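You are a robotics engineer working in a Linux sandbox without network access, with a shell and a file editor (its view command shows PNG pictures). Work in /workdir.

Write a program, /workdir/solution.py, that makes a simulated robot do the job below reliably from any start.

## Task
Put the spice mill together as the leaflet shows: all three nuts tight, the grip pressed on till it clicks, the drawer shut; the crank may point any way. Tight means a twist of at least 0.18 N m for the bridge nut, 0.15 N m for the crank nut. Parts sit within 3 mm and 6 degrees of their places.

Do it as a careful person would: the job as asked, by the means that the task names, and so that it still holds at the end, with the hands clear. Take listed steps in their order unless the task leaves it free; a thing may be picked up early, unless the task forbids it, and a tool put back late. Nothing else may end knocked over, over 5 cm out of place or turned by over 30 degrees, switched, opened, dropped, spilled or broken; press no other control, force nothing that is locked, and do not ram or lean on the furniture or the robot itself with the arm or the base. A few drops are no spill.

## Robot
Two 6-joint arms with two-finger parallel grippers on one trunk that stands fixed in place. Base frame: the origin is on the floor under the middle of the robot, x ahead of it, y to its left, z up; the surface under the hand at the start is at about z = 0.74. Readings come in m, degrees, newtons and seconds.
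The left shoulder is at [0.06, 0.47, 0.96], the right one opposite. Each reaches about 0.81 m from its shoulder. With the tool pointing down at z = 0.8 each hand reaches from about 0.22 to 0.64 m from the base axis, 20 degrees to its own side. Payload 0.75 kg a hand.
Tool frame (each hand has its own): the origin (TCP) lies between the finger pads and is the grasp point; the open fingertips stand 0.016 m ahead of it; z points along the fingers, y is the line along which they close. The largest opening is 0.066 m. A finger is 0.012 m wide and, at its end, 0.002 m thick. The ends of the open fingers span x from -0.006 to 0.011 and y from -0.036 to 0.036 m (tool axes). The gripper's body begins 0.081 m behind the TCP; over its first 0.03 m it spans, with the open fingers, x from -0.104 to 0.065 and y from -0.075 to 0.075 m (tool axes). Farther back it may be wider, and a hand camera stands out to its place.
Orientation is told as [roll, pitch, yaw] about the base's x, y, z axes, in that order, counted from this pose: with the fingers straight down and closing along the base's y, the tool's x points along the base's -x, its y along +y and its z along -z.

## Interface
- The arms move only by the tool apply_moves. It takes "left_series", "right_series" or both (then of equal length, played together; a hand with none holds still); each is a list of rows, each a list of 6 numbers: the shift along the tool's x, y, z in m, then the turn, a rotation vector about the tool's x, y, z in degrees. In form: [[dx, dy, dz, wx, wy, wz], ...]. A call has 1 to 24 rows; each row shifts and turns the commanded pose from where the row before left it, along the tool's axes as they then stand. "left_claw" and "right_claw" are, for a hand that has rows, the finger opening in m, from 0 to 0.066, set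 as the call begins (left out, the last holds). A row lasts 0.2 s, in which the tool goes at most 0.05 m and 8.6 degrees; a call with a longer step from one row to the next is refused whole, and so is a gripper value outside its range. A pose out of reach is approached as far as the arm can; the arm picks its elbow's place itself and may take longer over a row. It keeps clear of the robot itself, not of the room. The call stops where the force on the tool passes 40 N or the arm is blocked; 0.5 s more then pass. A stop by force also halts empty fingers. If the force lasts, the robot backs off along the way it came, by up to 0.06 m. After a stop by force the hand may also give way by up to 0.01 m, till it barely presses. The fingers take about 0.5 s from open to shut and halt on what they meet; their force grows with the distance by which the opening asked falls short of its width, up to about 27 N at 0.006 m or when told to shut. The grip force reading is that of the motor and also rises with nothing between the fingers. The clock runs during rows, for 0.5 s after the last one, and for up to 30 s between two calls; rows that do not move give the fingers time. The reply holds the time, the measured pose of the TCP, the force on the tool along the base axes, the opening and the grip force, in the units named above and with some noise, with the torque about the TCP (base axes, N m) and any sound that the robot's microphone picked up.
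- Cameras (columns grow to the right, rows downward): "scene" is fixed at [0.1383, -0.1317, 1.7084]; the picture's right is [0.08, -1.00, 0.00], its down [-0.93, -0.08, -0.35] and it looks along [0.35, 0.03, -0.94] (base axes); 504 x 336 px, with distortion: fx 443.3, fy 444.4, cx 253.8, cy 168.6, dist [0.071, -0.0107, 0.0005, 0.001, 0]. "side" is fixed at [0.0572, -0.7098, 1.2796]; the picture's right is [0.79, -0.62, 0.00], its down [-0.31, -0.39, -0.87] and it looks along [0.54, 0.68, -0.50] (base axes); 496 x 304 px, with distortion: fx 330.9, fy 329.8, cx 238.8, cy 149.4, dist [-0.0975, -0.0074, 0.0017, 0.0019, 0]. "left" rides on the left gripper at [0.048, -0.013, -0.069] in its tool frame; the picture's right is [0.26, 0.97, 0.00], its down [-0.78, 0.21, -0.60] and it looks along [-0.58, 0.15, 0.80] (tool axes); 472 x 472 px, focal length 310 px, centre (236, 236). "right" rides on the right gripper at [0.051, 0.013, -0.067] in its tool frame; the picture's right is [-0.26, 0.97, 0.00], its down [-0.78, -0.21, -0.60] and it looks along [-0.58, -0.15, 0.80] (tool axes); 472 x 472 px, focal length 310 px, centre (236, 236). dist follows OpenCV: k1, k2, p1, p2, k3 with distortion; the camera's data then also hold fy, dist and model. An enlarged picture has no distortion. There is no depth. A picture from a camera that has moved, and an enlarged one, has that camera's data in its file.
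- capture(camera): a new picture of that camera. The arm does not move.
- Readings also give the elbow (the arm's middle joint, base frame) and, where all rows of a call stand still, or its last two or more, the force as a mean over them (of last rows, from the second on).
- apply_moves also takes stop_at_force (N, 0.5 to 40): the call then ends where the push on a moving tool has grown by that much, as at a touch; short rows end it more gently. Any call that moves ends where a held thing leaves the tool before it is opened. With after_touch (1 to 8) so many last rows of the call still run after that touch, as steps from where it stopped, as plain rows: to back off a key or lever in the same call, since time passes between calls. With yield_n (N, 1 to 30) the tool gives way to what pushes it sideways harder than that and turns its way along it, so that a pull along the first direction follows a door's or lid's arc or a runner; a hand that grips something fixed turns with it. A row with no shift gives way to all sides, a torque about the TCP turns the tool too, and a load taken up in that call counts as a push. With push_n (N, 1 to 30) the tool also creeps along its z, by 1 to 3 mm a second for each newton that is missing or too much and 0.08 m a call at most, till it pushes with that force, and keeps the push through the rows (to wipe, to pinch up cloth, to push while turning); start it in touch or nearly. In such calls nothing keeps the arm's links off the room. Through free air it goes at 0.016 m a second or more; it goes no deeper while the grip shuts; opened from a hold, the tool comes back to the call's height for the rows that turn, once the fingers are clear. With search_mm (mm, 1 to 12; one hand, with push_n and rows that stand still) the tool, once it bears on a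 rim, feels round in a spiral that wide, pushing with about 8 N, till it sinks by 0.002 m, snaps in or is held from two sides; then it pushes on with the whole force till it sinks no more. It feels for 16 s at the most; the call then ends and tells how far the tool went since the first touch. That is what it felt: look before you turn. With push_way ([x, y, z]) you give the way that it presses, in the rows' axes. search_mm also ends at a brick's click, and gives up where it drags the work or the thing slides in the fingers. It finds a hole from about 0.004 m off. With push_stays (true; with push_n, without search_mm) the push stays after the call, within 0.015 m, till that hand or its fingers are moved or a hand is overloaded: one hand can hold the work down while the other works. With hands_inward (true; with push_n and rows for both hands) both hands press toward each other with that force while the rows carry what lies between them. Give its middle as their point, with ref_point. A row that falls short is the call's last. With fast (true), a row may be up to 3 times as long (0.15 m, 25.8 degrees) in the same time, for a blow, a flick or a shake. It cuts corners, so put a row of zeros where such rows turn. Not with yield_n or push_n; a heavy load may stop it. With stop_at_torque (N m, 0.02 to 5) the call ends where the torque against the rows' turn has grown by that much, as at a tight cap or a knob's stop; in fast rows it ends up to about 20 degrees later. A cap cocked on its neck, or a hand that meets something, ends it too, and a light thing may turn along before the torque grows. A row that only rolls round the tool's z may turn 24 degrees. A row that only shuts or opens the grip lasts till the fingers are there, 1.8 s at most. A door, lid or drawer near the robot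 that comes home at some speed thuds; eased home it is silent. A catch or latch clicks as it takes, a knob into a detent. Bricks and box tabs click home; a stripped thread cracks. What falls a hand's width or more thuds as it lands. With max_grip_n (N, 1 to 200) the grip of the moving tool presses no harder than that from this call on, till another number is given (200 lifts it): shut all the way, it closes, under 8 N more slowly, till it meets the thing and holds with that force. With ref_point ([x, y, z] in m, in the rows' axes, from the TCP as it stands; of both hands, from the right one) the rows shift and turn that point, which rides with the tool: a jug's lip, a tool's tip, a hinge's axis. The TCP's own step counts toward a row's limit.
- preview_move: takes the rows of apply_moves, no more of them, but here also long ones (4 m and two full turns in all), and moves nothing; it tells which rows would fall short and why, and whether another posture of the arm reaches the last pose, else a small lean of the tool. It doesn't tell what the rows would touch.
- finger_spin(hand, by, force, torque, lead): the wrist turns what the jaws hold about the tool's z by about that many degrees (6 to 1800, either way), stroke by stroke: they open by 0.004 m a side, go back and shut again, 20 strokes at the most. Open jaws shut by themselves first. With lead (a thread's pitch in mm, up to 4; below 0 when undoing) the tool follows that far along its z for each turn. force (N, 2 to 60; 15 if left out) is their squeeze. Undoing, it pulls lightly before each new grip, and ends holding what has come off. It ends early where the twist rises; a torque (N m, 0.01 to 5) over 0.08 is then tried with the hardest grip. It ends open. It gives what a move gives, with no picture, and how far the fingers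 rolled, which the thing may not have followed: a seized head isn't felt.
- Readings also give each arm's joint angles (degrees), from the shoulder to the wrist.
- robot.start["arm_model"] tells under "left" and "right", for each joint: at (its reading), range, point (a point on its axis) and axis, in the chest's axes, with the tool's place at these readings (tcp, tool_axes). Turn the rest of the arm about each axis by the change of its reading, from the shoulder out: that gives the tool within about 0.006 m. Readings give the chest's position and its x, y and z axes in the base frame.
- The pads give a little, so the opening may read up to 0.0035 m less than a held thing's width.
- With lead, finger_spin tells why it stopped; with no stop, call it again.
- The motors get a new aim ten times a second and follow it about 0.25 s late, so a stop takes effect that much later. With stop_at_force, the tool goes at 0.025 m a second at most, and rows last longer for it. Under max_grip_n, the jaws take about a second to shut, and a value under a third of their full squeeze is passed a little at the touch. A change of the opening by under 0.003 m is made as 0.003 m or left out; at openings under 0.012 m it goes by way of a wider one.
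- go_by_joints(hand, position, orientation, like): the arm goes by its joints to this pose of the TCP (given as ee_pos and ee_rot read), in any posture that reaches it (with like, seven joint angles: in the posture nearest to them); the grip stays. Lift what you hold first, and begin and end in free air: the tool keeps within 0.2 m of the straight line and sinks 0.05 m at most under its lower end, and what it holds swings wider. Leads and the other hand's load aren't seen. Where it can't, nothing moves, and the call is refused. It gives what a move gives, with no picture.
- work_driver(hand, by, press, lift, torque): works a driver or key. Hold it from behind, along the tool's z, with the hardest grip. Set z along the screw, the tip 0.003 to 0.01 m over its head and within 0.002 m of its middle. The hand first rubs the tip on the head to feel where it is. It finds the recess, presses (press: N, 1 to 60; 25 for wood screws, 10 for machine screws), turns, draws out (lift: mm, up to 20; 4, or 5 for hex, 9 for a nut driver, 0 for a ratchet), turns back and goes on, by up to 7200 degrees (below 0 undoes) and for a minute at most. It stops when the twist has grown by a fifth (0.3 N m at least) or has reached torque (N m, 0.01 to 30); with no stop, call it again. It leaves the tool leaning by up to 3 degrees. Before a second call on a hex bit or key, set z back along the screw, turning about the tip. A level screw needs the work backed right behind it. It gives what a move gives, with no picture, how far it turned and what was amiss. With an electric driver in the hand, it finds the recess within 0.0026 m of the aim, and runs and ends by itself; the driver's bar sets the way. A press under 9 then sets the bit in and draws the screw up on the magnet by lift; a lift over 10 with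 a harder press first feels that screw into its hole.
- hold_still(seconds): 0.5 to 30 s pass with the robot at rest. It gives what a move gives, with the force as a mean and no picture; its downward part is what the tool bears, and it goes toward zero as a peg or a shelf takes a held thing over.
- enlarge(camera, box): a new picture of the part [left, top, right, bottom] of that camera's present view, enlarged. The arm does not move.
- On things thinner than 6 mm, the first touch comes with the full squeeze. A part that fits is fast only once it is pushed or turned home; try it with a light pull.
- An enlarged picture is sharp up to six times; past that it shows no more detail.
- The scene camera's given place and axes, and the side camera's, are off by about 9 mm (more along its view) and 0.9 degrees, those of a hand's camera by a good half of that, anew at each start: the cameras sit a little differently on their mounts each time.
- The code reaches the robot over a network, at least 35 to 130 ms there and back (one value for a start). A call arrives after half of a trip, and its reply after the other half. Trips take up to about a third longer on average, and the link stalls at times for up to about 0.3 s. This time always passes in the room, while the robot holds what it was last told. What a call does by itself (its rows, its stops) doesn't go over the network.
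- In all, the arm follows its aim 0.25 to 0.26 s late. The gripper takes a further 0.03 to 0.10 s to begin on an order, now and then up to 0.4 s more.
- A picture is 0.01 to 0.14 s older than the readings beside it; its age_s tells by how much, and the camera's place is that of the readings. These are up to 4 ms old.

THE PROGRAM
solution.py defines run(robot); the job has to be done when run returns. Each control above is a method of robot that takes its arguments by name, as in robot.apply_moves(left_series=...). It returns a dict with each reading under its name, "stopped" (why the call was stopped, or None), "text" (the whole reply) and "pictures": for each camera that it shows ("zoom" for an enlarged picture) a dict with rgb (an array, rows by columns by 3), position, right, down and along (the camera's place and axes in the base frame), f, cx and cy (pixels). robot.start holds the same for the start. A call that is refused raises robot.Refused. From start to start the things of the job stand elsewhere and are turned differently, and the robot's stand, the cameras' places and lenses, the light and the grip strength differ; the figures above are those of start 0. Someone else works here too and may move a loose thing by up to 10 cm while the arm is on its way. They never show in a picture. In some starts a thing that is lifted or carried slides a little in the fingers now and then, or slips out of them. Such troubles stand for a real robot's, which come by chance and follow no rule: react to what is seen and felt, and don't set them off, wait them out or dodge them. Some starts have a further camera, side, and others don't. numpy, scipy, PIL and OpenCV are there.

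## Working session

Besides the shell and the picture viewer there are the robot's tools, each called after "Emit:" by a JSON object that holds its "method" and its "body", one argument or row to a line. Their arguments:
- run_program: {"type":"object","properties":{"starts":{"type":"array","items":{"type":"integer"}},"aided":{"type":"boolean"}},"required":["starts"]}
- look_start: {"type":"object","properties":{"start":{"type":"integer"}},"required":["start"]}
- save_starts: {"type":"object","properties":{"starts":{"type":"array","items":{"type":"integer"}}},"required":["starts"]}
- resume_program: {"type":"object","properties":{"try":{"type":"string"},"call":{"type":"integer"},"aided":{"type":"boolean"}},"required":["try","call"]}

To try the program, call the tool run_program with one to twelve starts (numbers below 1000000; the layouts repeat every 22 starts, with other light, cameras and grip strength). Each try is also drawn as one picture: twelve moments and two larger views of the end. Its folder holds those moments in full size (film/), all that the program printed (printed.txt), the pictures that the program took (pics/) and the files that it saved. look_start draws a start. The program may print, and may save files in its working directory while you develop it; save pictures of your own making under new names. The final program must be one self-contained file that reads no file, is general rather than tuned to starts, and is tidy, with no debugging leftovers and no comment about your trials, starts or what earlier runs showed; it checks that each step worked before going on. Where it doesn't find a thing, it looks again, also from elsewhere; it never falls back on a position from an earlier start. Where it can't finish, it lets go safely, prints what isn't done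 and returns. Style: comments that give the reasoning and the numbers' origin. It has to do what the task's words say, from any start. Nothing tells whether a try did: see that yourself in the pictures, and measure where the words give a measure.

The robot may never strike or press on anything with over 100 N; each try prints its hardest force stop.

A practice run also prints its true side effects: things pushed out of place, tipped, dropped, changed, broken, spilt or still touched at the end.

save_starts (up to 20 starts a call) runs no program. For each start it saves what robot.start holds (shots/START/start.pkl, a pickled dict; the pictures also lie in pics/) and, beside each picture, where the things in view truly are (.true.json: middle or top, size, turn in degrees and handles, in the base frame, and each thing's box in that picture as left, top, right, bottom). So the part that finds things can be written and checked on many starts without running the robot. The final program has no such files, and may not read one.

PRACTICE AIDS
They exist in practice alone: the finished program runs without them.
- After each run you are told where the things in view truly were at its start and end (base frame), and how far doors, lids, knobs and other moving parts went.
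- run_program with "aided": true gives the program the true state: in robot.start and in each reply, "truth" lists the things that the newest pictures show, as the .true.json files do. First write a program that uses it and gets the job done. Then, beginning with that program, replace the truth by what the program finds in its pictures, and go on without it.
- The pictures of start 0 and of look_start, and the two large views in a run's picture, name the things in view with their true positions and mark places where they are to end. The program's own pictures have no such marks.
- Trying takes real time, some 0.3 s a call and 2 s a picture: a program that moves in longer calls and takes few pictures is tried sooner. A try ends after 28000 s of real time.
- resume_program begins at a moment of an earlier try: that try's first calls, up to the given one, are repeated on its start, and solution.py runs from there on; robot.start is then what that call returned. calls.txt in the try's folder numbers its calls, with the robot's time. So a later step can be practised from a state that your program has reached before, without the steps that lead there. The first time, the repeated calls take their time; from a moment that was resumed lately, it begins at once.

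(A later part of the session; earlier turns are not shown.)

Emit:
{"method": "run_program", "body": {
  "starts": [93,94,95,96,97,99,101,103]
}}

```text
start 93: the program ran to its end; ended at 1741 s after 1148 calls; force stops 1, the hardest at 56 N; side effects: none; picture: runs/052_start93/film.png
truly, at the start (base frame, m): spice drawer middle [0.363, -0.047, 0.756], turned 73.0 degrees; burr spindle middle [0.61, 0.135, 0.805], turned -99.0 degrees; ring burr middle [0.327, 0.341, 0.753], turned -42.0 degrees; copper hopper middle [0.419, 0.289, 0.757], turned -82.0 degrees; mill bridge middle [0.51, -0.169, 0.747], turned 174.0 degrees; mill crank middle [0.379, 0.051, 0.752], turned -176.0 degrees; bridge nut middle [0.363, 0.128, 0.748], turned -114.0 degrees; bridge nut middle [0.512, -0.246, 0.748], turned -138.0 degrees; crank nut middle [0.404, -0.247, 0.749], turned -25.0 degrees; crank grip middle [0.697, -0.163, 0.752], turned -153.0 degrees; spindle block middle [0.61, 0.135, 0.749], turned -99.0 degrees
truly, at the end (base frame, m): spice drawer middle [0.521, 0.031, 0.764], turned -90.0 degrees; burr spindle middle [0.537, 0.03, 0.846], turned 168.0 degrees; ring burr middle [0.536, 0.03, 0.811], turned 123.0 degrees; copper hopper middle [0.536, 0.029, 0.831], turned -157.0 degrees; mill bridge middle [0.536, 0.03, 0.855], turned -90.0 degrees; mill crank middle [0.512, 0.054, 0.896], turned 135.0 degrees; bridge nut middle [0.537, 0.078, 0.87], turned -140.0 degrees; bridge nut middle [0.537, -0.018, 0.87], turned -62.0 degrees; crank nut middle [0.537, 0.03, 0.905], turned -30.0 degrees; crank grip middle [0.487, 0.079, 0.91], turned -93.0 degrees; drip dish middle [0.337, 0.59, 0.748], turned -90.0 degrees; steel infuser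 middle [0.447, 0.56, 0.763], turned -90.0 degrees; cacao vial middle [0.527, -0.67, 0.784], turned -69.0 degrees; small oak shelf middle [0.438, 0.71, 0.747], turned -90.0 degrees; tank lid middle [0.322, 0.77, 0.753], turned -90.0 degrees
3.4 wall 1504
==== STEP 12 press the grip on call 1092 t 1663.4
   see 1095 crank 0.95 n62 d [-0.23 -0.94  0.81  0.21 -1.65 -2.55]
  CRANK 0.95 [ -0.23  -0.94 144.81  -1.84  -1.03 133.43]
inspect grip 1.0 [-178.63  -85.62    7.74  -87.22   33.65  113.26]
PLAN grip right 0.3 0.5 [-7.79  0.   27.  ] 60 [-48.13  50.83 153.7    0.     0.    73.43]
   see 1100 grip 1.00 n177 d [-0.28  2.19  1.68 -0.01 -0.04  0.1 ]
   see 1102 grip 1.00 n229 d [-0.43 -0.55  1.52 -0.14  0.05 -0.01]
before [ 0.19 -0.78 -0.16 -0.03  0.04 -0.16]
width 25.0 [ 0.07 -1.27 -1.37 -0.25  0.07 -0.12]
   see 1112 grip 0.95 n221 d [-0.56 -0.79  0.13  0.25 -0.61 -0.24]
   see 1112 grip 0.95 n221 d [-0.56 -0.79  0.13  0.24 -0.59 -0.23]
    sink [ 1.31  1.29  7.01  0.18 -0.17  0.21] 0 [0.6 0.  0.8]
    sink [ 0.07  0.05 -0.49  0.13 -0.24  0.23] 0 [1.1 0.  1.2]
   see 1118 mill 0.00 n0 d [0. 0. 0. 0. 0. 0.]
   see 1118 crank 0.93 n76 d [ 0.12 -0.21  0.32  0.02  0.04 -0.23]
   see 1119 grip 0.91 n232 d [ 0.01  0.03  0.04 -0.03  0.03 -0.56]
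   see 1119 grip 0.91 n232 d [ 0.01  0.03  0.04 -0.03  0.02 -0.55]
    sink [-0.05 -0.25  0.06 -0.22  0.13 -0.39] 0 [-0.4  0.8  1.2]
    sink [-0.46  0.26 17.19 -0.21  0.17 -0.12] 0 [0.5 0.2 0.8]
    sink [-0.7   0.5  13.88 -0.13 -0.06  0.19] 0 [-0.6 -0.2  1.1]
    sink [-0.21 -0.66  8.54 -0.24  0.09  0.11] 0 [-1.  -0.3  0.2]
    sink [-0.37 -0.04  7.07 -0.24  0.14  0.29] 0 [ 0.  -1.   0.7]
    sink [-0.08  0.02  5.06 -0.15  0.07  0.38] 0 [1.2 1.1 0.8]
    sink [ 0.17  0.28  2.83 -0.16  0.07  0.27] 0 [0.4 0.  1.1]
    sink [0.15 0.83 2.21 0.03 0.01 0.26] 2.4 [-0.4 -0.5  3. ]
    sink [ 0.18  1.25  1.86  0.3  -0.21  0.29] 5.0 [0.2 0.8 4.2]
    sink [0.22 1.6  1.02 0.49 0.05 0.  ] 7.2 [-0.7  0.   9.2]
  LEFT grip 15.5 1.0 [0.22 1.6  1.02 0.49 0.05 0.  ]
   see 1130 grip 0.93 n232 d [-0.02 -0.03 -0.   -0.04  0.04  0.39]
   see 1130 grip 0.93 n232 d [-0.02 -0.03 -0.   -0.04  0.04  0.39]
  FOLLOWED [0.6  2.08 1.24 0.57 0.21 0.42]
    press [-0.37 -0.91 -6.   -0.28 -0.11 -0.21] [-0.9 -0.4  7.8] 
    press [-0.27 -1.01 -6.   -0.32  0.11 -0.23] [ 1.4  2.6 13.5] 
    press [-0.4  -1.09 -6.   -0.55  0.17 -0.11] [ 0.9  2.5 14.2] 
   ! 1134 {'heard': 'snap'}
    press [-0.32 -1.09 -6.   -0.5   0.06  0.06] [ 0.   2.  16.2] snap
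   see 1143 mill 0.00 n0 d [0. 0. 0. 0. 0. 0.]
   see 1143 grip 0.57 n56 d [-1.22 -0.28  0.04 -0.45  0.04  0.  ]
  SEATED grip 0.57 56 [-1.22 -0.28  0.04 -0.45  0.04  0.  ]
CHECKPOINT 12 call 1144 t 1732.9 wall 1565
END t 1741.4 calls 1148 wall 1569

start 94: the program ran to its end; ended at 1623 s after 1040 calls; force stops 0; side effects: none; picture: runs/052_start94/film.png
truly, at the start (base frame, m): spice drawer middle [0.348, 0.296, 0.756], turned -101.0 degrees; burr spindle middle [0.524, 0.118, 0.805], turned -76.0 degrees; ring burr middle [0.604, 0.204, 0.753], turned 17.0 degrees; copper hopper middle [0.337, 0.424, 0.757], turned -40.0 degrees; mill bridge middle [0.231, -0.139, 0.747], turned 108.0 degrees; mill crank middle [0.34, -0.276, 0.752], turned 85.0 degrees; bridge nut middle [0.411, 0.136, 0.748], turned -18.0 degrees; bridge nut middle [0.494, -0.058, 0.748], turned 139.0 degrees; crank nut middle [0.475, -0.121, 0.749], turned 23.0 degrees; crank grip middle [0.211, -0.004, 0.752], turned -165.0 degrees; spindle block middle [0.524, 0.118, 0.749], turned -76.0 degrees; leaflet middle [0.701, -0.076, 0.873], turned -96.0 degrees
truly, at the end (base frame, m): spice drawer middle [0.421, 0.031, 0.764], turned -90.0 degrees; burr spindle middle [0.437, 0.03, 0.846], turned 104.0 degrees; ring burr middle [0.437, 0.03, 0.811], turned -26.0 degrees; copper hopper middle [0.437, 0.03, 0.831], turned -96.0 degrees; mill bridge middle [0.437, 0.029, 0.855], turned 90.0 degrees; mill crank middle [0.407, 0.015, 0.896], turned -154.0 degrees; bridge nut middle [0.437, 0.078, 0.87], turned 22.0 degrees; bridge nut middle [0.437, -0.018, 0.87], turned 112.0 degrees; crank nut middle [0.437, 0.03, 0.905], turned -124.0 degrees; crank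 grip middle [0.374, -0.001, 0.91], turned -76.0 degrees; steel infuser middle [0.347, 0.56, 0.763], turned -90.0 degrees; drip dish middle [0.237, 0.59, 0.748], turned -90.0 degrees; cacao vial middle [0.427, -0.67, 0.784], turned -69.0 degrees; water tank middle [0.477, 0.64, 0.791], turned -90.0 degrees; drip nozzle middle [0.471, 0.56, 0.768], turned -90.0 degrees; small oak shelf middle [0.339, 0.71, 0.747], turned -90.0 degrees
  0.42 -0.22 -0.21] 2.8 [-1.   0.1  4.6]
    sink [-0.05  0.82 15.59  0.39 -0.04 -0.28] 5.5 [-1.9 -2.5  6.1]
  LEFT grip 15.5 15.6 [-0.05  0.82 15.59  0.39 -0.04 -0.28]
   see 1000 mill 0.74 n16 d [ 0.24 -0.26 -0.4  -0.02 -0.06  0.01]
   see 1000 crank 0.80 n144 d [-0.74 -1.29 -0.04  0.   -0.11  0.61]
   see 1001 grip 0.91 n212 d [-0.02 -0.09 -0.01 -0.48  0.11  0.2 ]
   see 1001 grip 0.91 n212 d [-0.02 -0.09 -0.01 -0.49  0.11  0.19]
    sink [-0.68  3.35 11.5   0.08 -0.3  -0.23] 4.3 [ 2.6  2.7 -0.7]
    sink [-1.6   3.9  11.13  0.25 -0.13 -0.03] 6.9 [ 0.9  1.2 -0.1]
    sink [-1.81  3.7  11.04  0.25 -0.13 -0.03] 9.8 [ 1.   1.2 -1.2]
    sink [-2.71  2.97  9.72  0.12 -0.15  0.21] 0 [1.8 1.6 0.3]
    sink [ 0.06  0.87  9.65  0.37 -0.01 -0.09] 2.9 [-0.1  0.  -0.3]
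    sink [-0.02  0.55  9.34  0.27  0.03  0.01] 5.6 [-0.2 -0.4  0.9]
    sink [0.48 0.22 8.51 0.2  0.14 0.07] 7.8 [ 0.3 -0.5  0.4]
    sink [ 0.9  -0.97  3.81 -0.45  0.34 -0.2 ] 0 [-1.2 -1.  -0.1]
    sink [ 2.17  0.49  1.99 -0.08 -0.05 -0.06] 0 [0.4 0.6 1.1]
    sink [-0.95  0.39 -2.27 -0.04  0.02 -0.06] 0 [1.2 0.6 1.3]
    sink [-0.12  0.26 14.87 -0.12 -0.34  0.53] 2.9 [ 0.2 -0.8  0.8]
    sink [-0.37  1.28 14.56  0.1  -0.34  0.5 ] 5.6 [-0.9 -0.9  3.2]
    sink [-0.17  0.08  9.43 -0.44  0.12  0.1 ] 0 [-0.4 -0.1  0.5]
    sink [-0.14  0.3   6.84 -0.41 -0.05  0.19] 0 [0.2 0.3 0.5]
    sink [-0.57  0.28  2.86 -0.68  0.07  0.3 ] 0 [-0.4 -1.1  1.7]
    sink [-0.17  1.58  2.68 -0.18  0.03  0.35] 2.8 [-1.6 -0.8  3.5]
    sink [-1.32  3.13  2.23 -0.09 -0.08  0.3 ] 5.4 [-4.1 -2.9  7.1]
  LEFT grip 15.5 2.2 [-1.32  3.13  2.23 -0.09 -0.08  0.3 ]
   see 1025 grip 0.85 n212 d [-0.18 -0.34  0.04 -0.43  0.34  0.03]
   see 1025 grip 0.86 n212 d [-0.18 -0.34  0.04 -0.43  0.33  0.05]
  FOLLOWED [-0.82  3.05  2.34 -0.63  0.27  0.41]
    press [ 0.32 -1.67 -6.    0.31 -0.13 -0.2 ] [-2.6 -0.8 10.3] 
    press [ 1.14 -2.54 -6.   -0.03  0.11 -0.19] [-3.1 -1.8 14.2] 
    press [ 1.31 -3.13 -6.   -0.39  0.21 -0.34] [-3.9 -0.7 16.8] 
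   ! 1029 {'heard': 'snap'}
    press [ 1.33 -3.15 -6.   -0.67  0.32 -0.26] [-3.7  0.  20.5] snap
   see 1035 mill 0.73 n95 d [ 0.46 -0.4   0.03  0.14 -0.31 -0.13]
   see 1035 grip 0.39 n46 d [ 4.37 -1.48 -1.34 -0.17 -0.12 -0.  ]
   see 1036 mill 0.72 n95 d [ 0.45 -0.4   0.03  0.05 -0.29 -0.18]
   see 1036 grip 0.93 n54 d [ 2.65 -8.54  1.9  -2.09  0.56 -0.  ]
  SEATED grip 0.93 54 [ 2.68 -8.53  1.9  -2.09  0.55  0.01]
CHECKPOINT 12 call 1037 t 1616.0 wall 1497
END t 1623.0 calls 1040 wall 1500

start 95: the program ran to its end; ended at 1518 s after 969 calls; force stops 0; side effects: none; picture: runs/052_start95/film.png
truly, at the start (base frame, m): spice drawer middle [0.34, 0.215, 0.756], turned -114.0 degrees; burr spindle middle [0.464, 0.175, 0.805], turned -62.0 degrees; ring burr middle [0.612, 0.211, 0.753], turned -141.0 degrees; copper hopper middle [0.409, 0.334, 0.757], turned 35.0 degrees; mill bridge middle [0.354, 0.094, 0.747], turned -125.0 degrees; mill crank middle [0.463, -0.111, 0.752], turned -61.0 degrees; bridge nut middle [0.516, -0.204, 0.748], turned 15.0 degrees; bridge nut middle [0.323, -0.095, 0.748], turned 31.0 degrees; crank nut middle [0.326, -0.146, 0.749], turned -9.0 degrees; crank grip middle [0.372, -0.243, 0.752], turned -90.0 degrees; spindle block middle [0.464, 0.175, 0.749], turned -62.0 degrees
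truly, at the end (base frame, m): spice drawer middle [0.521, 0.03, 0.764], turned -90.0 degrees; burr spindle middle [0.536, 0.03, 0.846], turned 99.0 degrees; ring burr middle [0.537, 0.03, 0.811], turned -179.0 degrees; copper hopper middle [0.538, 0.029, 0.831], turned -46.0 degrees; mill bridge middle [0.536, 0.03, 0.855], turned 90.0 degrees; mill crank middle [0.503, 0.019, 0.896], turned -161.0 degrees; bridge nut middle [0.537, -0.018, 0.87], turned -65.0 degrees; bridge nut middle [0.537, 0.078, 0.87], turned 117.0 degrees; crank nut middle [0.535, 0.03, 0.905], turned 119.0 degrees; crank grip middle [0.469, 0.007, 0.909], turned -91.0 degrees; drip dish middle [0.337, 0.59, 0.748], turned -90.0 degrees; steel infuser middle [0.447, 0.56, 0.763], turned -90.0 degrees; small oak shelf middle [0.439, 0.71, 0.747], turned -90.0 degrees; cacao vial middle [0.527, -0.67, 0.784], turned -69.0 degrees; tank lid middle [0.322, 0.77, 0.753], turned -90.0 degrees; water tank middle [0.577, 0.64, 0.791], turned -90.0 degrees
89  0.44 15.31  0.14 -0.4  -0.02] 2.3 [-0.1 -0.3  4.7]
    sink [ 0.89  0.43 15.31  0.18 -0.34 -0.15] 5.3 [ 0.7 -0.2  7.2]
  LEFT grip 15.5 15.3 [ 0.89  0.43 15.31  0.18 -0.34 -0.15]
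   see 932 mill 0.89 n36 d [-0.59 -0.95  0.85 -0.02 -0.02 -0.02]
   see 932 crank 0.80 n137 d [-0.07 -0.1   0.46 -0.01 -0.05  1.96]
   see 933 grip 0.93 n215 d [-0.   -0.01 -0.   -0.02 -0.02  0.62]
   see 933 grip 0.93 n215 d [-0.01 -0.01 -0.   -0.02 -0.02  0.62]
    sink [-1.33  0.69  6.17  0.03  0.14  0.09] 0 [ 2.1  2.8 -1.2]
    sink [-0.34 -0.61  6.18 -0.17  0.03  0.19] 3.0 [1.9 2.3 0. ]
    sink [ 0.79 -0.99  6.74  0.1  -0.27  0.22] 6.6 [ 2.2  2.2 -0.1]
    sink [ 1.91 -2.24  6.3  -0.05 -0.27 -0.47] 9.1 [0.8 0.8 0.6]
    sink [ 0.46 -1.48  6.17  0.04 -0.03  0.16] 12.0 [-1.1 -0.1 -0.2]
    sink [ 0.25 -1.28  6.08  0.04 -0.03  0.26] 14.9 [0.2 0.5 1.1]
    sink [ 0.96 -2.02  4.76 -0.14  0.09 -0.25] 0 [ 0.2 -0.6  0.8]
    sink [-0.25 -0.8   1.32 -0.2   0.33  0.09] 0 [-1.1 -0.7  1. ]
    sink [ 0.72  0.28  1.85  0.1  -0.1   0.04] 2.3 [-0.1 -0.8  0.8]
    sink [ 1.25  0.46 -0.87  0.13 -0.22 -0.04] 0 [0.9 0.5 0.4]
    sink [-0.19 -0.13 15.69 -0.13  0.09  0.13] 0 [ 0.7 -0.3  1.5]
    sink [-1.07  0.05 12.3  -0.25  0.09  0.36] 0 [0.  1.  2.3]
    sink [-0.95  0.14  9.01 -0.25  0.09  0.35] 0 [1.  1.5 1. ]
    sink [-1.52  0.03  5.8  -0.25  0.09  0.34] 0 [0.3 0.6 1.1]
    sink [-1.21 -0.17  5.   -0.17  0.03  0.34] 2.2 [-0.3 -0.3  0.8]
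    sink [-1.8   0.33  2.4  -0.09  0.14  0.27] 0 [-0.8 -0.9  1.6]
    sink [-2.6   0.74  2.01  0.01  0.26  0.3 ] 2.5 [-0.8  0.1  3.9]
    sink [-3.37  2.55  1.59  0.29  0.13  0.46] 5.1 [-2.  -1.6  6. ]
  LEFT grip 15.5 1.6 [-3.37  2.55  1.59  0.29  0.13  0.46]
   see 954 grip 0.91 n214 d [-0.05 -0.09  0.03 -0.16  0.06 -0.16]
   see 954 grip 0.91 n214 d [-0.05 -0.09  0.03 -0.16  0.06 -0.17]
  FOLLOWED [-3.77  2.76  1.76  0.13  0.04  0.28]
    press [ 1.86 -1.34 -6.   -0.07 -0.02 -0.14] [-4.  -1.6 10.3] 
    press [ 2.01 -2.04 -6.   -0.09  0.11 -0.15] [-4.4 -1.2 12.4] 
   ! 957 {'heard': 'snap'}
    press [ 2.18 -3.31 -6.   -0.4   0.21 -0.25] [-4.  -2.  15.7] snap
   see 964 mill 0.71 n148 d [-0.26 -1.71  0.73  0.09 -0.25 -0.04]
   see 964 grip 0.49 n46 d [ 0.46 -0.8  -0.58  0.09  0.17  0.  ]
   see 965 mill 0.74 n149 d [-0.04 -1.16  0.5   0.05 -0.29 -0.06]
   see 965 grip 0.97 n52 d [-1.57 -4.37  1.25 -1.46 -0.23 -0.  ]
  SEATED grip 0.97 52 [-1.56 -4.37  1.27 -1.46 -0.23  0.01]
CHECKPOINT 12 call 966 t 1511.2 wall 1452
END t 1518.1 calls 969 wall 1455

start 96: the program ran to its end; ended at 1389 s after 1227 calls; force stops 0; side effects: none; picture: runs/052_start96/film.png
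truly, at the start (base frame, m): spice drawer middle [0.391, 0.101, 0.756], turned -33.0 degrees; burr spindle middle [0.6, 0.162, 0.805], turned -66.0 degrees; ring burr middle [0.439, 0.233, 0.753], turned -159.0 degrees; copper hopper middle [0.558, 0.285, 0.757], turned 126.0 degrees; mill bridge middle [0.561, -0.208, 0.747], turned -147.0 degrees; mill crank middle [0.495, 0.125, 0.752], turned 82.0 degrees; bridge nut middle [0.414, -0.172, 0.748], turned 9.0 degrees; bridge nut middle [0.415, -0.334, 0.748], turned -96.0 degrees; crank nut middle [0.472, -0.228, 0.749], turned 13.0 degrees; crank grip middle [0.46, -0.067, 0.752], turned 105.0 degrees; spindle block middle [0.6, 0.162, 0.749], turned -66.0 degrees
truly, at the end (base frame, m): 
    sink [1.01 2.12 8.53 0.04 0.02 0.25] 5.9 [-1.   1.1 -0.3]
    sink [ 1.72  1.73  9.21 -0.14 -0.16  0.38] 9.6 [-2.6  2.  -0.6]
    sink [1.5  2.02 8.33 0.04 0.02 0.35] 11.7 [-4.2  4.  -0.5]
    sink [ 2.01  1.62  8.12 -0.05 -0.07  0.41] 14.5 [-1.9  0.8 -0.9]
    sink [2.01 1.83 5.42 0.04 0.02 0.46] 0 [-2.7  2.1 -1. ]
    sink [ 1.93  1.23  3.23  0.05 -0.06  0.22] 0 [0.  1.4 0.9]
    sink [ 0.13  0.92 -1.43  0.08  0.59 -0.06] 0 [ 0.3  0.5 -0.1]
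    sink [-0.51 -0.03  7.84 -0.08  0.25 -0.01] 2.6 [-3.9  3.2 -0.3]
    sink [ 0.31 -0.71  6.91 -0.35 -0.1   0.14] 4.7 [ 1.2 -0.9 -0.8]
    sink [ 0.61 -0.51  5.01 -0.25 -0.09  0.14] 0 [-1.1  2.2  1.7]
    sink [ 1.12 -0.71  4.82 -0.24 -0.17  0.  ] 2.8 [-3.3  4.1  4. ]
    sink [ 2.22 -1.41  4.71 -0.33 -0.34  0.02] 5.7 [-4.9  4.3  5.2]
  LEFT hopper 10 4.7 [ 2.22 -1.41  4.71 -0.33 -0.34  0.02]
   see 1181 mill 0.83 n160 d [-0.96 -1.23 -0.33  0.08 -0.7   0.21]
   see 1182 hopper 0.16 n460 d [-3.27 -4.83  1.41  0.38  0.77 -1.57]
   see 1182 hopper 0.18 n221 d [-7.47 14.1  16.04 28.34  8.98  6.98]
    sink [3.06 0.79 5.24 0.2  0.49 0.02] 0 [ 3.1 -2.6 -2.7]
    sink [ 0.89  0.54  2.7   0.37 -0.06  0.36] 0 [ 5.4 -5.1 -1.5]
    sink [-0.27 -0.86  2.61 -0.05  0.06 -0.06] 2.9 [ 4.8 -3.7 -1.3]
    sink [-0.16 -0.86  1.8  -0.14 -0.03 -0.09] 5.1 [ 4.7 -4.1 -2.7]
    sink [-0.07 -0.55  1.8  -0.03 -0.1   0.07] 8.1 [ 3.3 -3.2 -1.2]
    sink [-0.49  0.44  1.01  0.25  0.17  0.18] 10.3 [-1.3  0.7 -1.6]
    sink [0.06 1.82 7.93 0.41 0.51 0.15] 0 [-2.8  2.6  0.3]
    sink [ 1.61  0.54  7.99 -0.12 -0.19  0.24] 3.1 [-1.2  1.  -0.7]
    sink [ 2.44  0.66  6.07 -0.29 -0.45  0.33] 0 [ 1.6 -1.   1.5]
    sink [ 2.95  0.37  5.86 -0.37 -0.7   0.31] 2.8 [1.2 0.  1.1]
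    sink [ 2.89  0.28  5.67 -0.25 -1.02 -0.25] 5.6 [0.  0.4 2.6]
    sink [ 3.76 -0.53  5.46 -0.35 -0.87  0.13] 8.4 [-4.3  4.4  6.9]
  LEFT hopper 10 5.5 [ 3.76 -0.53  5.46 -0.35 -0.87  0.13]
Trying to put the hopper on: the hopper did not go into its place.
GAVE UP put the hopper on
   see 1216 hopper 0.11 n457 d [-0.2  -5.85  0.81  0.95  1.08 -2.44]
   see 1216 hopper 0.16 n254 d [-8.19 11.21  9.88 23.42 18.47  6.74]
    sink [-1.52  2.75  7.58  0.41  0.3  -0.11] 0 [-1.2  3.2 -0.1]
    sink [ 0.07 -0.96  3.67  0.19  0.29  0.03] 0 [-2.1  2.3  0.6]
    sink [ 2.14 -2.95  3.52 -0.72 -0.35  0.27] 3.8 [-0.8 -0.6  0.2]
    sink [ 1.97 -1.63  1.42 -0.77 -0.47  0.34] 0 [ 0.9 -1.6  0.2]
    sink [-0.29  0.37 -2.21  0.44  0.22 -0.24] 0 [-0.7  1.9  0.4]
END t 1388.8 calls 1227 wall 1381

start 97: the program ran to its end; ended at 1881 s after 1246 calls; force stops 0; side effects: none; picture: runs/052_start97/film.png
truly, at the start (base frame, m): spice drawer middle [0.352, 0.106, 0.756], turned 100.0 degrees; burr spindle middle [0.499, 0.277, 0.805], turned -103.0 degrees; ring burr middle [0.298, 0.246, 0.753], turned -163.0 degrees; copper hopper middle [0.479, 0.4, 0.757], turned -138.0 degrees; mill bridge middle [0.352, -0.193, 0.747], turned 40.0 degrees; mill crank middle [0.503, -0.181, 0.752], turned 138.0 degrees; bridge nut middle [0.427, -0.095, 0.748], turned -69.0 degrees; bridge nut middle [0.268, -0.071, 0.748], turned 22.0 degrees; crank nut middle [0.507, -0.082, 0.749], turned -9.0 degrees; crank grip middle [0.291, 0.023, 0.752], turned -125.0 degrees; spindle block middle [0.499, 0.277, 0.749], turned -103.0 degrees
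truly, at the end (base frame, m): spice drawer middle [0.521, 0.08, 0.764], turned -90.0 degrees; burr spindle middle [0.536, 0.08, 0.846], turned -18.0 degrees; ring burr middle [0.537, 0.08, 0.811], turned -124.0 degrees; copper hopper middle [0.537, 0.081, 0.831], turned -118.0 degrees; mill bridge middle [0.536, 0.08, 0.855], turned -90.0 degrees; mill crank middle [0.504, 0.067, 0.896], turned -158.0 degrees; bridge nut middle [0.537, 0.032, 0.87], turned -54.0 degrees; bridge nut middle [0.537, 0.128, 0.87], turned -154.0 degrees; crank nut middle [0.535, 0.08, 0.905], turned 124.0 degrees; crank grip middle [0.47, 0.053, 0.909], turned 123.0 degrees; drip dish middle [0.337, 0.64, 0.748], turned -90.0 degrees; steel infuser middle [0.447, 0.61, 0.763], turned -90.0 degrees; cacao vial middle [0.527, -0.62, 0.784], turned -69.0 degrees
3  0.06 -0.12]
    sink [-3.38 -0.44 -2.69  0.21  0.57 -0.23] 0 [-1.5  1.4  0.4]
    sink [ 1.41 -0.23 16.17 -0.09 -0.48  0.03] 3.6 [-0.8  0.1  1.2]
    sink [ 1.89  0.16 14.46  0.06 -0.03  0.24] 0 [-0.5  0.8  1.2]
    sink [ 1.75 -0.5  13.7  -0.25 -0.07  0.26] 2.2 [-3.2  1.5  2.2]
    sink [ 1.92 -0.88 13.55 -0.45 -0.01  0.18] 5.1 [-1.6  1.1  5.1]
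  LEFT grip 15.5 13.5 [ 1.92 -0.88 13.55 -0.45 -0.01  0.18]
   see 1205 mill 0.00 n0 d [0. 0. 0. 0. 0. 0.]
   see 1205 crank 0.44 n11 d [-0.87 -0.42 -0.24  0.01 -0.04 -1.86]
   see 1206 grip 0.96 n210 d [ 0.    0.01  0.    0.11  0.   -0.13]
   see 1206 grip 0.96 n210 d [ 0.    0.01  0.    0.12  0.   -0.13]
    sink [-0.32 -0.66  7.85 -0.04 -0.34 -0.12] 0 [ 2.7 -2.1 -1. ]
    sink [-0.74 -0.58  7.83  0.06 -0.35 -0.12] 3.0 [ 1.9 -1.1 -0.3]
    sink [-0.93 -0.59  7.64  0.05 -0.41 -0.23] 5.8 [ 1.3 -0.6 -0.2]
    sink [-1.5  -0.61  7.99 -0.05 -0.31 -0.4 ] 9.1 [-0.3 -0.1  0.1]
    sink [-1.54 -0.99  8.43 -0.27 -0.41 -0.52] 12.6 [0.6 0.  0.1]
    sink [-1.89 -0.44  6.88  0.05 -0.27 -0.48] 0 [-2.3  1.   1. ]
    sink [-1.99 -0.57  3.1   0.13  0.35 -0.31] 0 [-1.5  0.3  1.3]
    sink [ 0.   -1.16  1.41 -0.23 -0.19 -0.2 ] 0 [0.2 1.  0.6]
    sink [ 1.67 -0.31  0.   -0.01 -0.23  0.39] 0 [ 0.4 -0.1  0.2]
    sink [ 0.66 -0.06 15.09 -0.27 -0.54 -0.1 ] 2.9 [0.5 0.2 0.2]
    sink [ 0.03  0.66 12.46  0.07 -0.24 -0.11] 0 [-0.6  0.9  0. ]
    sink [-0.2   0.82 10.15  0.16 -0.32 -0.2 ] 0 [0.2 0.5 1.6]
    sink [ 0.27  0.25  9.36  0.05 -0.37 -0.21] 2.2 [0.3 0.4 1.1]
    sink [ 0.12  0.31  4.06  0.19 -0.11 -0.19] 0 [-1.   0.5  0.8]
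    sink [-0.32  0.21  2.39 -0.02 -0.17 -0.27] 0 [ 1.  -0.4  0.8]
    sink [-0.62 -0.3   0.81 -0.12 -0.11 -0.33] 0 [-0.5  0.3  1.6]
  LEFT grip 15.5 0.8 [-0.62 -0.3   0.81 -0.12 -0.11 -0.33]
   see 1229 grip 0.97 n208 d [-0.01  0.01 -0.   -0.11  0.    0.33]
   see 1229 grip 0.97 n208 d [-0.01  0.01 -0.   -0.11  0.01  0.33]
  FOLLOWED [-0.04 -1.43  1.03 -0.29 -0.14  0.05]
    press [ 0.06  0.65 -6.    0.15  0.07 -0.02] [-0.5  0.3  4.8] 
    press [ 0.11  0.48 -6.    0.39  0.2   0.02] [-0.7  0.4  9.4] 
    press [ 0.04  0.91 -6.    0.41  0.08 -0.16] [-1.3  0.7 13.8] 
   ! 1233 {'heard': 'snap'}
    press [-0.15  1.18 -6.    0.63  0.15 -0.16] [-3.6  2.2 16.1] snap
   see 1241 mill 0.00 n0 d [0. 0. 0. 0. 0. 0.]
   see 1241 grip 1.00 n62 d [-3.13  2.82 -0.68  0.82 -1.52 -0.  ]
  SEATED grip 1.0 62 [-3.13  2.82 -0.68  0.82 -1.52 -0.  ]
CHECKPOINT 12 call 1242 t 1872.6 wall 1694
END t 1881.3 calls 1246 wall 1698

start 99: the program ran to its end; ended at 1661 s after 1050 calls; force stops 0; side effects: none; picture: runs/052_start99/film.png
truly, at the start (base frame, m): spice drawer middle [0.427, 0.231, 0.756], turned -160.0 degrees; burr spindle middle [0.499, 0.047, 0.805], turned -88.0 degrees; ring burr middle [0.385, -0.002, 0.753], turned 84.0 degrees; copper hopper middle [0.607, 0.208, 0.757], turned -8.0 degrees; mill bridge middle [0.449, -0.424, 0.747], turned 7.0 degrees; mill crank middle [0.341, -0.132, 0.752], turned -178.0 degrees; bridge nut middle [0.293, 0.053, 0.748], turned -15.0 degrees; bridge nut middle [0.359, -0.225, 0.748], turned -91.0 degrees; crank nut middle [0.574, -0.201, 0.749], turned -43.0 degrees; crank grip middle [0.42, -0.074, 0.752], turned -16.0 degrees; spindle block middle [0.499, 0.047, 0.749], turned -88.0 degrees
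truly, at the end (base frame, m): spice drawer middle [0.521, -0.07, 0.764], turned -90.0 degrees; burr spindle middle [0.536, -0.07, 0.846], turned -41.0 degrees; ring burr middle [0.536, -0.07, 0.811], turned 71.0 degrees; copper hopper middle [0.536, -0.069, 0.831], turned -71.0 degrees; mill bridge middle [0.536, -0.07, 0.855], turned 90.0 degrees; mill crank middle [0.501, -0.065, 0.896], turned 172.0 degrees; bridge nut middle [0.537, -0.022, 0.87], turned 84.0 degrees; bridge nut middle [0.537, -0.118, 0.87], turned -144.0 degrees; crank nut middle [0.535, -0.07, 0.905], turned -36.0 degrees; crank grip middle [0.465, -0.061, 0.909], turned -89.0 degrees; drip dish middle [0.337, 0.49, 0.748], turned -90.0 degrees; tank lid middle [0.322, 0.67, 0.753], turned -90.0 degrees; small oak shelf middle [0.439, 0.61, 0.747], turned -90.0 degrees; steel infuser middle [0.447, 0.46, 0.763], turned -90.0 degrees; water tank middle [0.577, 0.54, 0.791], turned -90.0 degrees
 0.05   0.05 -35.77]
  HEIGHT cap 24 -0.99 0.93 [-0.58 -0.12  0.41] True 23 773.2580506763861
CHECKPOINT 11 call 994 t 1583.9 wall 1427
==== STEP 12 press the grip on call 994 t 1583.9
   see 998 crank 0.88 n73 d [-0.86 -0.45 -0.25 -0.05  0.53 -0.26]
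  CRANK 0.88 [ -0.86  -0.45 143.75   0.79   0.13 171.74]
PLAN grip right 0.1 0.5 [ 7.37  0.   27.66] 55 [-69.27  10.06 153.7    0.     0.   -78.26]
   see 1001 grip 0.97 n155 d [-1.92  0.07  0.81  0.13 -0.09 -2.15]
   see 1003 grip 0.94 n202 d [-0.01  0.12  0.76  0.21 -0.14 -0.02]
before [ 0.16  0.38  0.98  0.19  0.05 -0.14]
width 25.1 [ 0.38  0.67 -0.02  0.19  0.05 -0.14]
   see 1013 grip 0.94 n208 d [ 0.16  0.75 -0.07  0.44  0.24  0.2 ]
   see 1013 grip 0.94 n208 d [ 0.16  0.75 -0.06  0.53  0.4   0.14]
    sink [ 0.86 -0.28  4.55  0.13 -0.12 -0.06] 0 [0.8 0.5 1. ]
    sink [ 1.35 -0.22 -0.74 -0.01 -0.08 -0.21] 0 [ 0.1 -0.8  0.6]
   see 1019 mill 0.65 n83 d [ 0.17 -1.27 -1.08  0.06  0.36 -0.01]
   see 1019 crank 0.29 n116 d [-1.23 -0.15  0.02  0.03  0.   -0.2 ]
   see 1020 grip 0.97 n207 d [ 0.01 -0.04 -0.03 -0.02  0.01 -0.42]
   see 1020 grip 0.98 n208 d [ 0.01 -0.04 -0.03 -0.01  0.   -0.25]
    sink [-1.06  1.07  1.59 -0.07 -0.08 -0.25] 0 [-0.6  0.6  1.1]
    sink [-1.32  1.21 -1.66 -0.21  0.08 -0.11] 0 [-1.2 -0.7  0.6]
    sink [-0.65  0.49 12.11 -0.05  0.04 -0.13] 2.9 [-2.6 -0.1  1.2]
    sink [-0.72  0.13  9.57 -0.1   0.32  0.07] 0 [-4.7 -0.7  1. ]
    sink [-0.5   0.24  7.95 -0.12  0.38  0.15] 0 [-3.6  0.1  1.1]
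    sink [-0.39  0.34  6.32 -0.12  0.31  0.26] 0 [-4.  -0.7  0.7]
    sink [-0.54  1.69  4.19  0.01  0.02  0.34] 0 [-2.4 -0.1  1.9]
    sink [-0.68  2.    3.66  0.22 -0.11  0.18] 2.5 [-1.2  1.   3.6]
    sink [-0.9   2.42  3.24  0.6  -0.1   0.18] 5.1 [-1.6 -0.2  5.1]
  LEFT grip 15.5 3.2 [-0.9   2.42  3.24  0.6  -0.1   0.18]
   see 1036 grip 0.97 n203 d [ 0.03  0.08 -1.15  0.4  -0.    0.03]
   see 1036 grip 0.98 n203 d [ 0.03  0.08 -1.15  0.41 -0.    0.02]
  FOLLOWED [-0.82  2.06  1.55  1.01 -0.11  0.2 ]
    press [ 0.43 -0.78 -6.   -0.51  0.06 -0.1 ] [-3.3 -0.7  7.9] 
    press [ 0.55 -1.72 -6.   -0.59  0.   -0.04] [-3.1  0.6 12.5] 
   ! 1039 {'heard': 'snap'}
    press [ 1.2  -2.39 -6.   -0.59  0.03 -0.2 ] [-4.8  1.6 16.7] snap
   see 1046 mill 0.38 n155 d [-0.18 -5.53 -0.84 -0.25  0.23  0.17]
   see 1046 grip 0.95 n43 d [-2.78 -1.83 -1.27 -0.11 -1.14  0.  ]
  SEATED grip 0.95 43 [-2.78 -1.83 -1.27 -0.11 -1.14  0.  ]
CHECKPOINT 12 call 1047 t 1654.7 wall 1496
END t 1661.2 calls 1050 wall 1500

start 101: the program ran to its end; ended at 1801 s after 1241 calls; force stops 0; side effects: none; picture: runs/052_start101/film.png
truly, at the start (base frame, m): spice drawer middle [0.341, -0.128, 0.756], turned -39.0 degrees; burr spindle middle [0.629, 0.074, 0.805], turned -82.0 degrees; ring burr middle [0.509, 0.185, 0.753], turned 153.0 degrees; copper hopper middle [0.471, 0.302, 0.757], turned -138.0 degrees; mill bridge middle [0.413, 0.011, 0.747], turned 78.0 degrees; mill crank middle [0.617, -0.451, 0.752], turned 64.0 degrees; bridge nut middle [0.509, -0.229, 0.748], turned 111.0 degrees; bridge nut middle [0.45, -0.436, 0.748], turned 89.0 degrees; crank nut middle [0.583, -0.296, 0.749], turned -42.0 degrees; crank grip middle [0.471, -0.295,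 0.752], turned 136.0 degrees; spindle block middle [0.629, 0.074, 0.749], turned -82.0 degrees; steel infuser middle [0.447, 0.41, 0.763], turned -90.0 degrees
truly, at the end (base frame, m): spice drawer middle [0.521, -0.121, 0.764], turned -90.0 degrees; burr spindle middle [0.537, -0.12, 0.846], turned 100.0 degrees; ring burr middle [0.537, -0.12, 0.811], turned 129.0 degrees; copper hopper middle [0.537, -0.12, 0.831], turned 101.0 degrees; mill bridge middle [0.536, -0.121, 0.855], turned 90.0 degrees; mill crank middle [0.508, -0.102, 0.896], turned 148.0 degrees; bridge nut middle [0.537, -0.072, 0.87], turned 145.0 degrees; bridge nut middle [0.537, -0.168, 0.87], turned 175.0 degrees; crank nut middle [0.536, -0.12, 0.905], turned -156.0 degrees; crank grip middle [0.477, -0.083, 0.91], turned -107.0 degrees; tank lid middle [0.322, 0.62, 0.753], turned -90.0 degrees; drip dish middle [0.337, 0.44, 0.748], turned -90.0 degrees; small oak shelf middle [0.439, 0.56, 0.747], turned -90.0 degrees; steel infuser middle [0.447, 0.41, 0.763], turned -90.0 degrees; water tank middle [0.577, 0.49, 0.791], turned -90.0 degrees
.59 -0.19  0.08] 9.9 [ 1.7  0.1 -0.5]
    sink [0.15 0.43 8.46 0.28 0.08 0.34] 0 [ 1.4  1.5 -0.5]
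    sink [ 1.24 -0.43  8.    0.17 -0.12 -0.16] 2.5 [ 0.9 -0.4 -0.3]
    sink [ 2.32 -0.26  8.    0.36 -0.41 -0.38] 5.5 [ 0.3 -0.3  1.2]
    sink [ 2.22 -0.38  7.2   0.27 -0.36 -0.28] 7.7 [-0.8  0.1  0.7]
    sink [ 1.2  -1.27  0.28 -0.43  0.42 -0.22] 0 [-1.4 -1.6 -0.3]
    sink [-0.62  0.38 16.64  0.07 -0.12  0.23] 3.0 [-0.6 -0.3  0.6]
    sink [-1.16  1.69 16.19  0.43  0.11  0.37] 5.5 [ 0.4 -0.2  0.2]
    sink [-1.46  1.56 15.4   0.29  0.28  0.43] 7.7 [-1.6 -1.5  3.6]
    sink [-1.06  2.06 15.39  0.33  0.34  0.39] 10.7 [-2.7 -3.   6.9]
  LEFT grip 15.5 15.4 [-1.06  2.06 15.39  0.33  0.34  0.39]
   see 1209 mill 0.69 n34 d [ 0.44 -0.06 -0.16 -0.12 -0.06  0.07]
   see 1209 crank 0.76 n179 d [ 0.37 -0.09 -0.43 -0.11 -0.06  2.99]
   see 1210 grip 0.93 n215 d [-0.02 -0.03  0.   -0.1   0.08 -0.13]
   see 1210 grip 0.93 n215 d [-0.02 -0.03  0.   -0.1   0.08 -0.11]
    sink [-2.65  0.75  1.18  0.03  0.04  0.28] 0 [ 3.1  3.  -1.2]
    sink [-0.08  0.3  20.39  0.01  0.21 -0.2 ] 0 [-0.2 -0.9  0.6]
    sink [-0.6   0.39 17.51 -0.16  0.32 -0.09] 0 [0.4 0.3 0.9]
    sink [-1.29  0.44 13.57  0.07  0.12  0.38] 0 [-0.5 -0.9  0.7]
    sink [ 0.14  0.05 10.4   0.16 -0.35 -0.02] 0 [-0.6  0.3  0.5]
    sink [ 0.13 -0.04  8.63  0.01 -0.44 -0.05] 0 [0.1 0.8 3.2]
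    sink [ 0.48  0.38  5.53  0.05 -0.37 -0.07] 0 [-0.9  0.1  2. ]
    sink [ 0.13  0.42  2.94  0.1  -0.48 -0.02] 0 [-0.9  0.8  2.2]
    sink [-0.2   1.25  2.32  0.32 -0.51  0.06] 2.4 [-0.9  0.8  3.6]
    sink [-0.72  2.07  1.52  0.41 -0.56  0.07] 4.6 [-1.6  0.7  5.8]
  LEFT grip 15.5 1.5 [-0.72  2.07  1.52  0.41 -0.56  0.07]
   see 1227 grip 0.93 n215 d [-0.05 -0.06  0.01 -0.14  0.11  0.29]
   see 1227 grip 0.93 n215 d [-0.05 -0.06  0.01 -0.14  0.11  0.3 ]
  FOLLOWED [-0.86  2.34  2.02  0.25 -0.5   0.37]
    press [ 0.54 -1.1  -6.   -0.12  0.25 -0.19] [-2.2  0.5  8.8] 
    press [-0.03 -1.47 -6.   -0.31  0.32 -0.14] [-1.4 -0.8 13.8] 
   ! 1230 {'heard': 'snap'}
    press [-0.4  -2.1  -6.   -0.51  0.39 -0.13] [-1.9  1.1 15.7] snap
   see 1236 mill 0.85 n37 d [ 0.31 -0.44  0.23  0.01 -0.   -0.  ]
   see 1236 grip 0.42 n47 d [-0.51  0.05 -1.64  0.13  0.28  0.  ]
   see 1237 mill 0.83 n38 d [ 0.21 -0.53  0.4   0.02  0.01 -0.03]
   see 1237 grip 0.96 n52 d [-3.18 -4.44  1.02 -0.84  0.14 -0.  ]
  SEATED grip 0.96 52 [-3.18 -4.44  1.02 -0.84  0.14 -0.  ]
CHECKPOINT 12 call 1238 t 1794.7 wall 1537
END t 1801.2 calls 1241 wall 1540

start 103: the program ran to its end; ended at 2188 s after 1511 calls; force stops 0; side effects: none; picture: runs/052_start103/film.png
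truly, at the start (base frame, m): spice drawer middle [0.416, 0.085, 0.756], turned -15.0 degrees; burr spindle middle [0.617, 0.141, 0.805], turned -123.0 degrees; ring burr middle [0.383, 0.183, 0.753], turned 9.0 degrees; copper hopper middle [0.566, 0.335, 0.757], turned 129.0 degrees; mill bridge middle [0.393, -0.355, 0.747], turned 2.0 degrees; mill crank middle [0.477, 0.227, 0.752], turned 51.0 degrees; bridge nut middle [0.481, -0.212, 0.748], turned 139.0 degrees; bridge nut middle [0.536, -0.243, 0.748], turned -127.0 degrees; crank nut middle [0.604, -0.187, 0.749], turned -73.0 degrees; crank grip middle [0.617, -0.277, 0.752], turned -7.0 degrees; spindle block middle [0.617, 0.141, 0.749], turned -123.0 degrees
truly, at the end (base frame, m): spice drawer middle [0.571, -0.02, 0.764], turned -90.0 degrees; burr spindle middle [0.587, -0.02, 0.846], turned 142.0 degrees; ring burr middle [0.586, -0.02, 0.811], turned -124.0 degrees; copper hopper middle [0.586, -0.02, 0.831], turned 17.0 degrees; mill bridge middle [0.586, -0.02, 0.855], turned -90.0 degrees; mill crank middle [0.572, 0.012, 0.896], turned 115.0 degrees; bridge nut middle [0.587, -0.068, 0.87], turned -144.0 degrees; bridge nut middle [0.587, 0.028, 0.87], turned -118.0 degrees; crank nut middle [0.586, -0.019, 0.905], turned -136.0 degrees; crank grip middle [0.557, 0.044, 0.91], turned -168.0 degrees; drip dish middle [0.387, 0.54, 0.748], turned -90.0 degrees; tank lid middle [0.372, 0.72, 0.753], turned -90.0 degrees; steel infuser middle [0.497, 0.51, 0.763], turned -90.0 degrees; small oak shelf middle [0.489, 0.66, 0.747], turned -90.0 degrees
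call 1447 t 2103.8
   see 1449 crank 0.90 n75 d [-0.3   0.3  -0.2  -0.02 -1.04  1.24]
  CRANK 0.9 [ -0.3    0.3  143.8   -1.03  -0.67 113.23]
PLAN grip right 0.5 0.3 [-6.89  0.   28.29] 50 [-27.61  64.32 153.7    0.     0.    43.23]
   see 1452 grip 0.98 n171 d [ 0.43  1.06  3.5   0.14 -0.13 -0.67]
   see 1454 grip 0.98 n233 d [-0.04  0.02  3.32  0.14 -0.07 -0.02]
before [ 0.23  0.48 -0.41  0.14  0.12 -0.15]
width 25.2 [-0.27 -0.52 -0.74 -0.19  0.38 -0.3 ]
   see 1469 grip 0.97 n211 d [-0.02 -0.44  0.06 -0.   -0.88 -0.26]
   see 1469 grip 0.97 n211 d [-0.02 -0.44  0.06 -0.   -0.89 -0.26]
    sink [-0.7   0.38  0.59 -0.16  0.22 -0.05] 0 [-2.3 -3.  -0.2]
   see 1476 mill 0.00 n0 d [0. 0. 0. 0. 0. 0.]
   see 1476 crank 0.74 n170 d [-0.07  0.42 -0.4   0.05 -0.15  1.09]
   see 1477 grip 0.85 n205 d [-0.61  0.55 -1.22  1.37  1.45 -0.02]
   see 1477 grip 0.85 n205 d [-0.61  0.55 -1.22  1.37  1.45 -0.03]
    sink [ 2.35  0.59  5.32  0.05  0.4  -0.13] 3.0 [-0.1 -0.6  0.4]
    sink [2.   0.69 2.   0.2  0.26 0.07] 0 [0.1 1.6 1.8]
    sink [ 0.47 -0.21 -2.97 -0.48  0.11 -0.27] 0 [2.4 0.7 0.6]
    sink [ 0.43 -1.15  8.81 -0.22 -0.05 -0.22] 0 [0.9 2.3 0.8]
    sink [ 0.66 -1.06  8.7  -0.15 -0.28 -0.18] 2.9 [0.9 2.2 0.8]
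    sink [ 0.15 -0.34  8.4   0.02 -0.1  -0.16] 5.6 [-1.5 -1.8 -0.1]
    sink [-0.16 -0.54  5.52 -0.05  0.13 -0.21] 0 [-1.3 -2.3  0.8]
    sink [-0.05 -0.24  5.01  0.02  0.06 -0.21] 2.5 [-1.9 -1.7 -0.1]
    sink [ 0.17 -0.33  2.51  0.02  0.06 -0.11] 0 [1.  0.2 0.6]
    sink [-0.2   0.36  1.51  0.06 -0.05  0.01] 2.0 [-1.5 -1.1  1.9]
    sink [-0.39  0.66  1.11  0.02 -0.1   0.23] 4.6 [-1.5  0.2  3.7]
  LEFT grip 15.5 1.1 [-0.39  0.66  1.11  0.02 -0.1   0.23]
   see 1495 grip 0.93 n203 d [ 0.16  0.11 -0.06  0.5  -0.52 -1.08]
   see 1495 grip 0.93 n203 d [ 0.16  0.11 -0.06  0.5  -0.52 -1.08]
  FOLLOWED [-0.59  1.12  1.4   0.48 -0.58 -0.89]
    press [ 0.48 -0.47 -6.   -0.24  0.29  0.44] [-2.6 -3.4  7.2] 
    press [-0.03 -0.41 -6.   -0.2   0.45  0.22] [-2.2 -1.9  8.2] 
    press [-0.56 -0.74 -6.   -0.38  0.4   0.11] [-1.5 -1.1 11.9] 
    press [-0.83 -0.94 -6.   -0.38  0.56 -0.03] [-1.8 -1.8 12.9] 
   ! 1500 {'heard': 'snap'}
    press [-1.15 -0.91 -6.   -0.44  0.33  0.04] [-0.5 -0.8 15. ] snap
   see 1506 mill 0.62 n41 d [ 0.31 -0.41 -0.56 -0.1  -0.    0.  ]
   see 1506 grip 0.79 n50 d [-1.78  0.85 -0.38 -0.58 -0.35 -0.  ]
  SEATED grip 0.79 50 [-1.78  0.85 -0.38 -0.58 -0.35 -0.  ]
CHECKPOINT 12 call 1507 t 2179.3 wall 1838
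END t 2188.4 calls 1511 wall 1842
```

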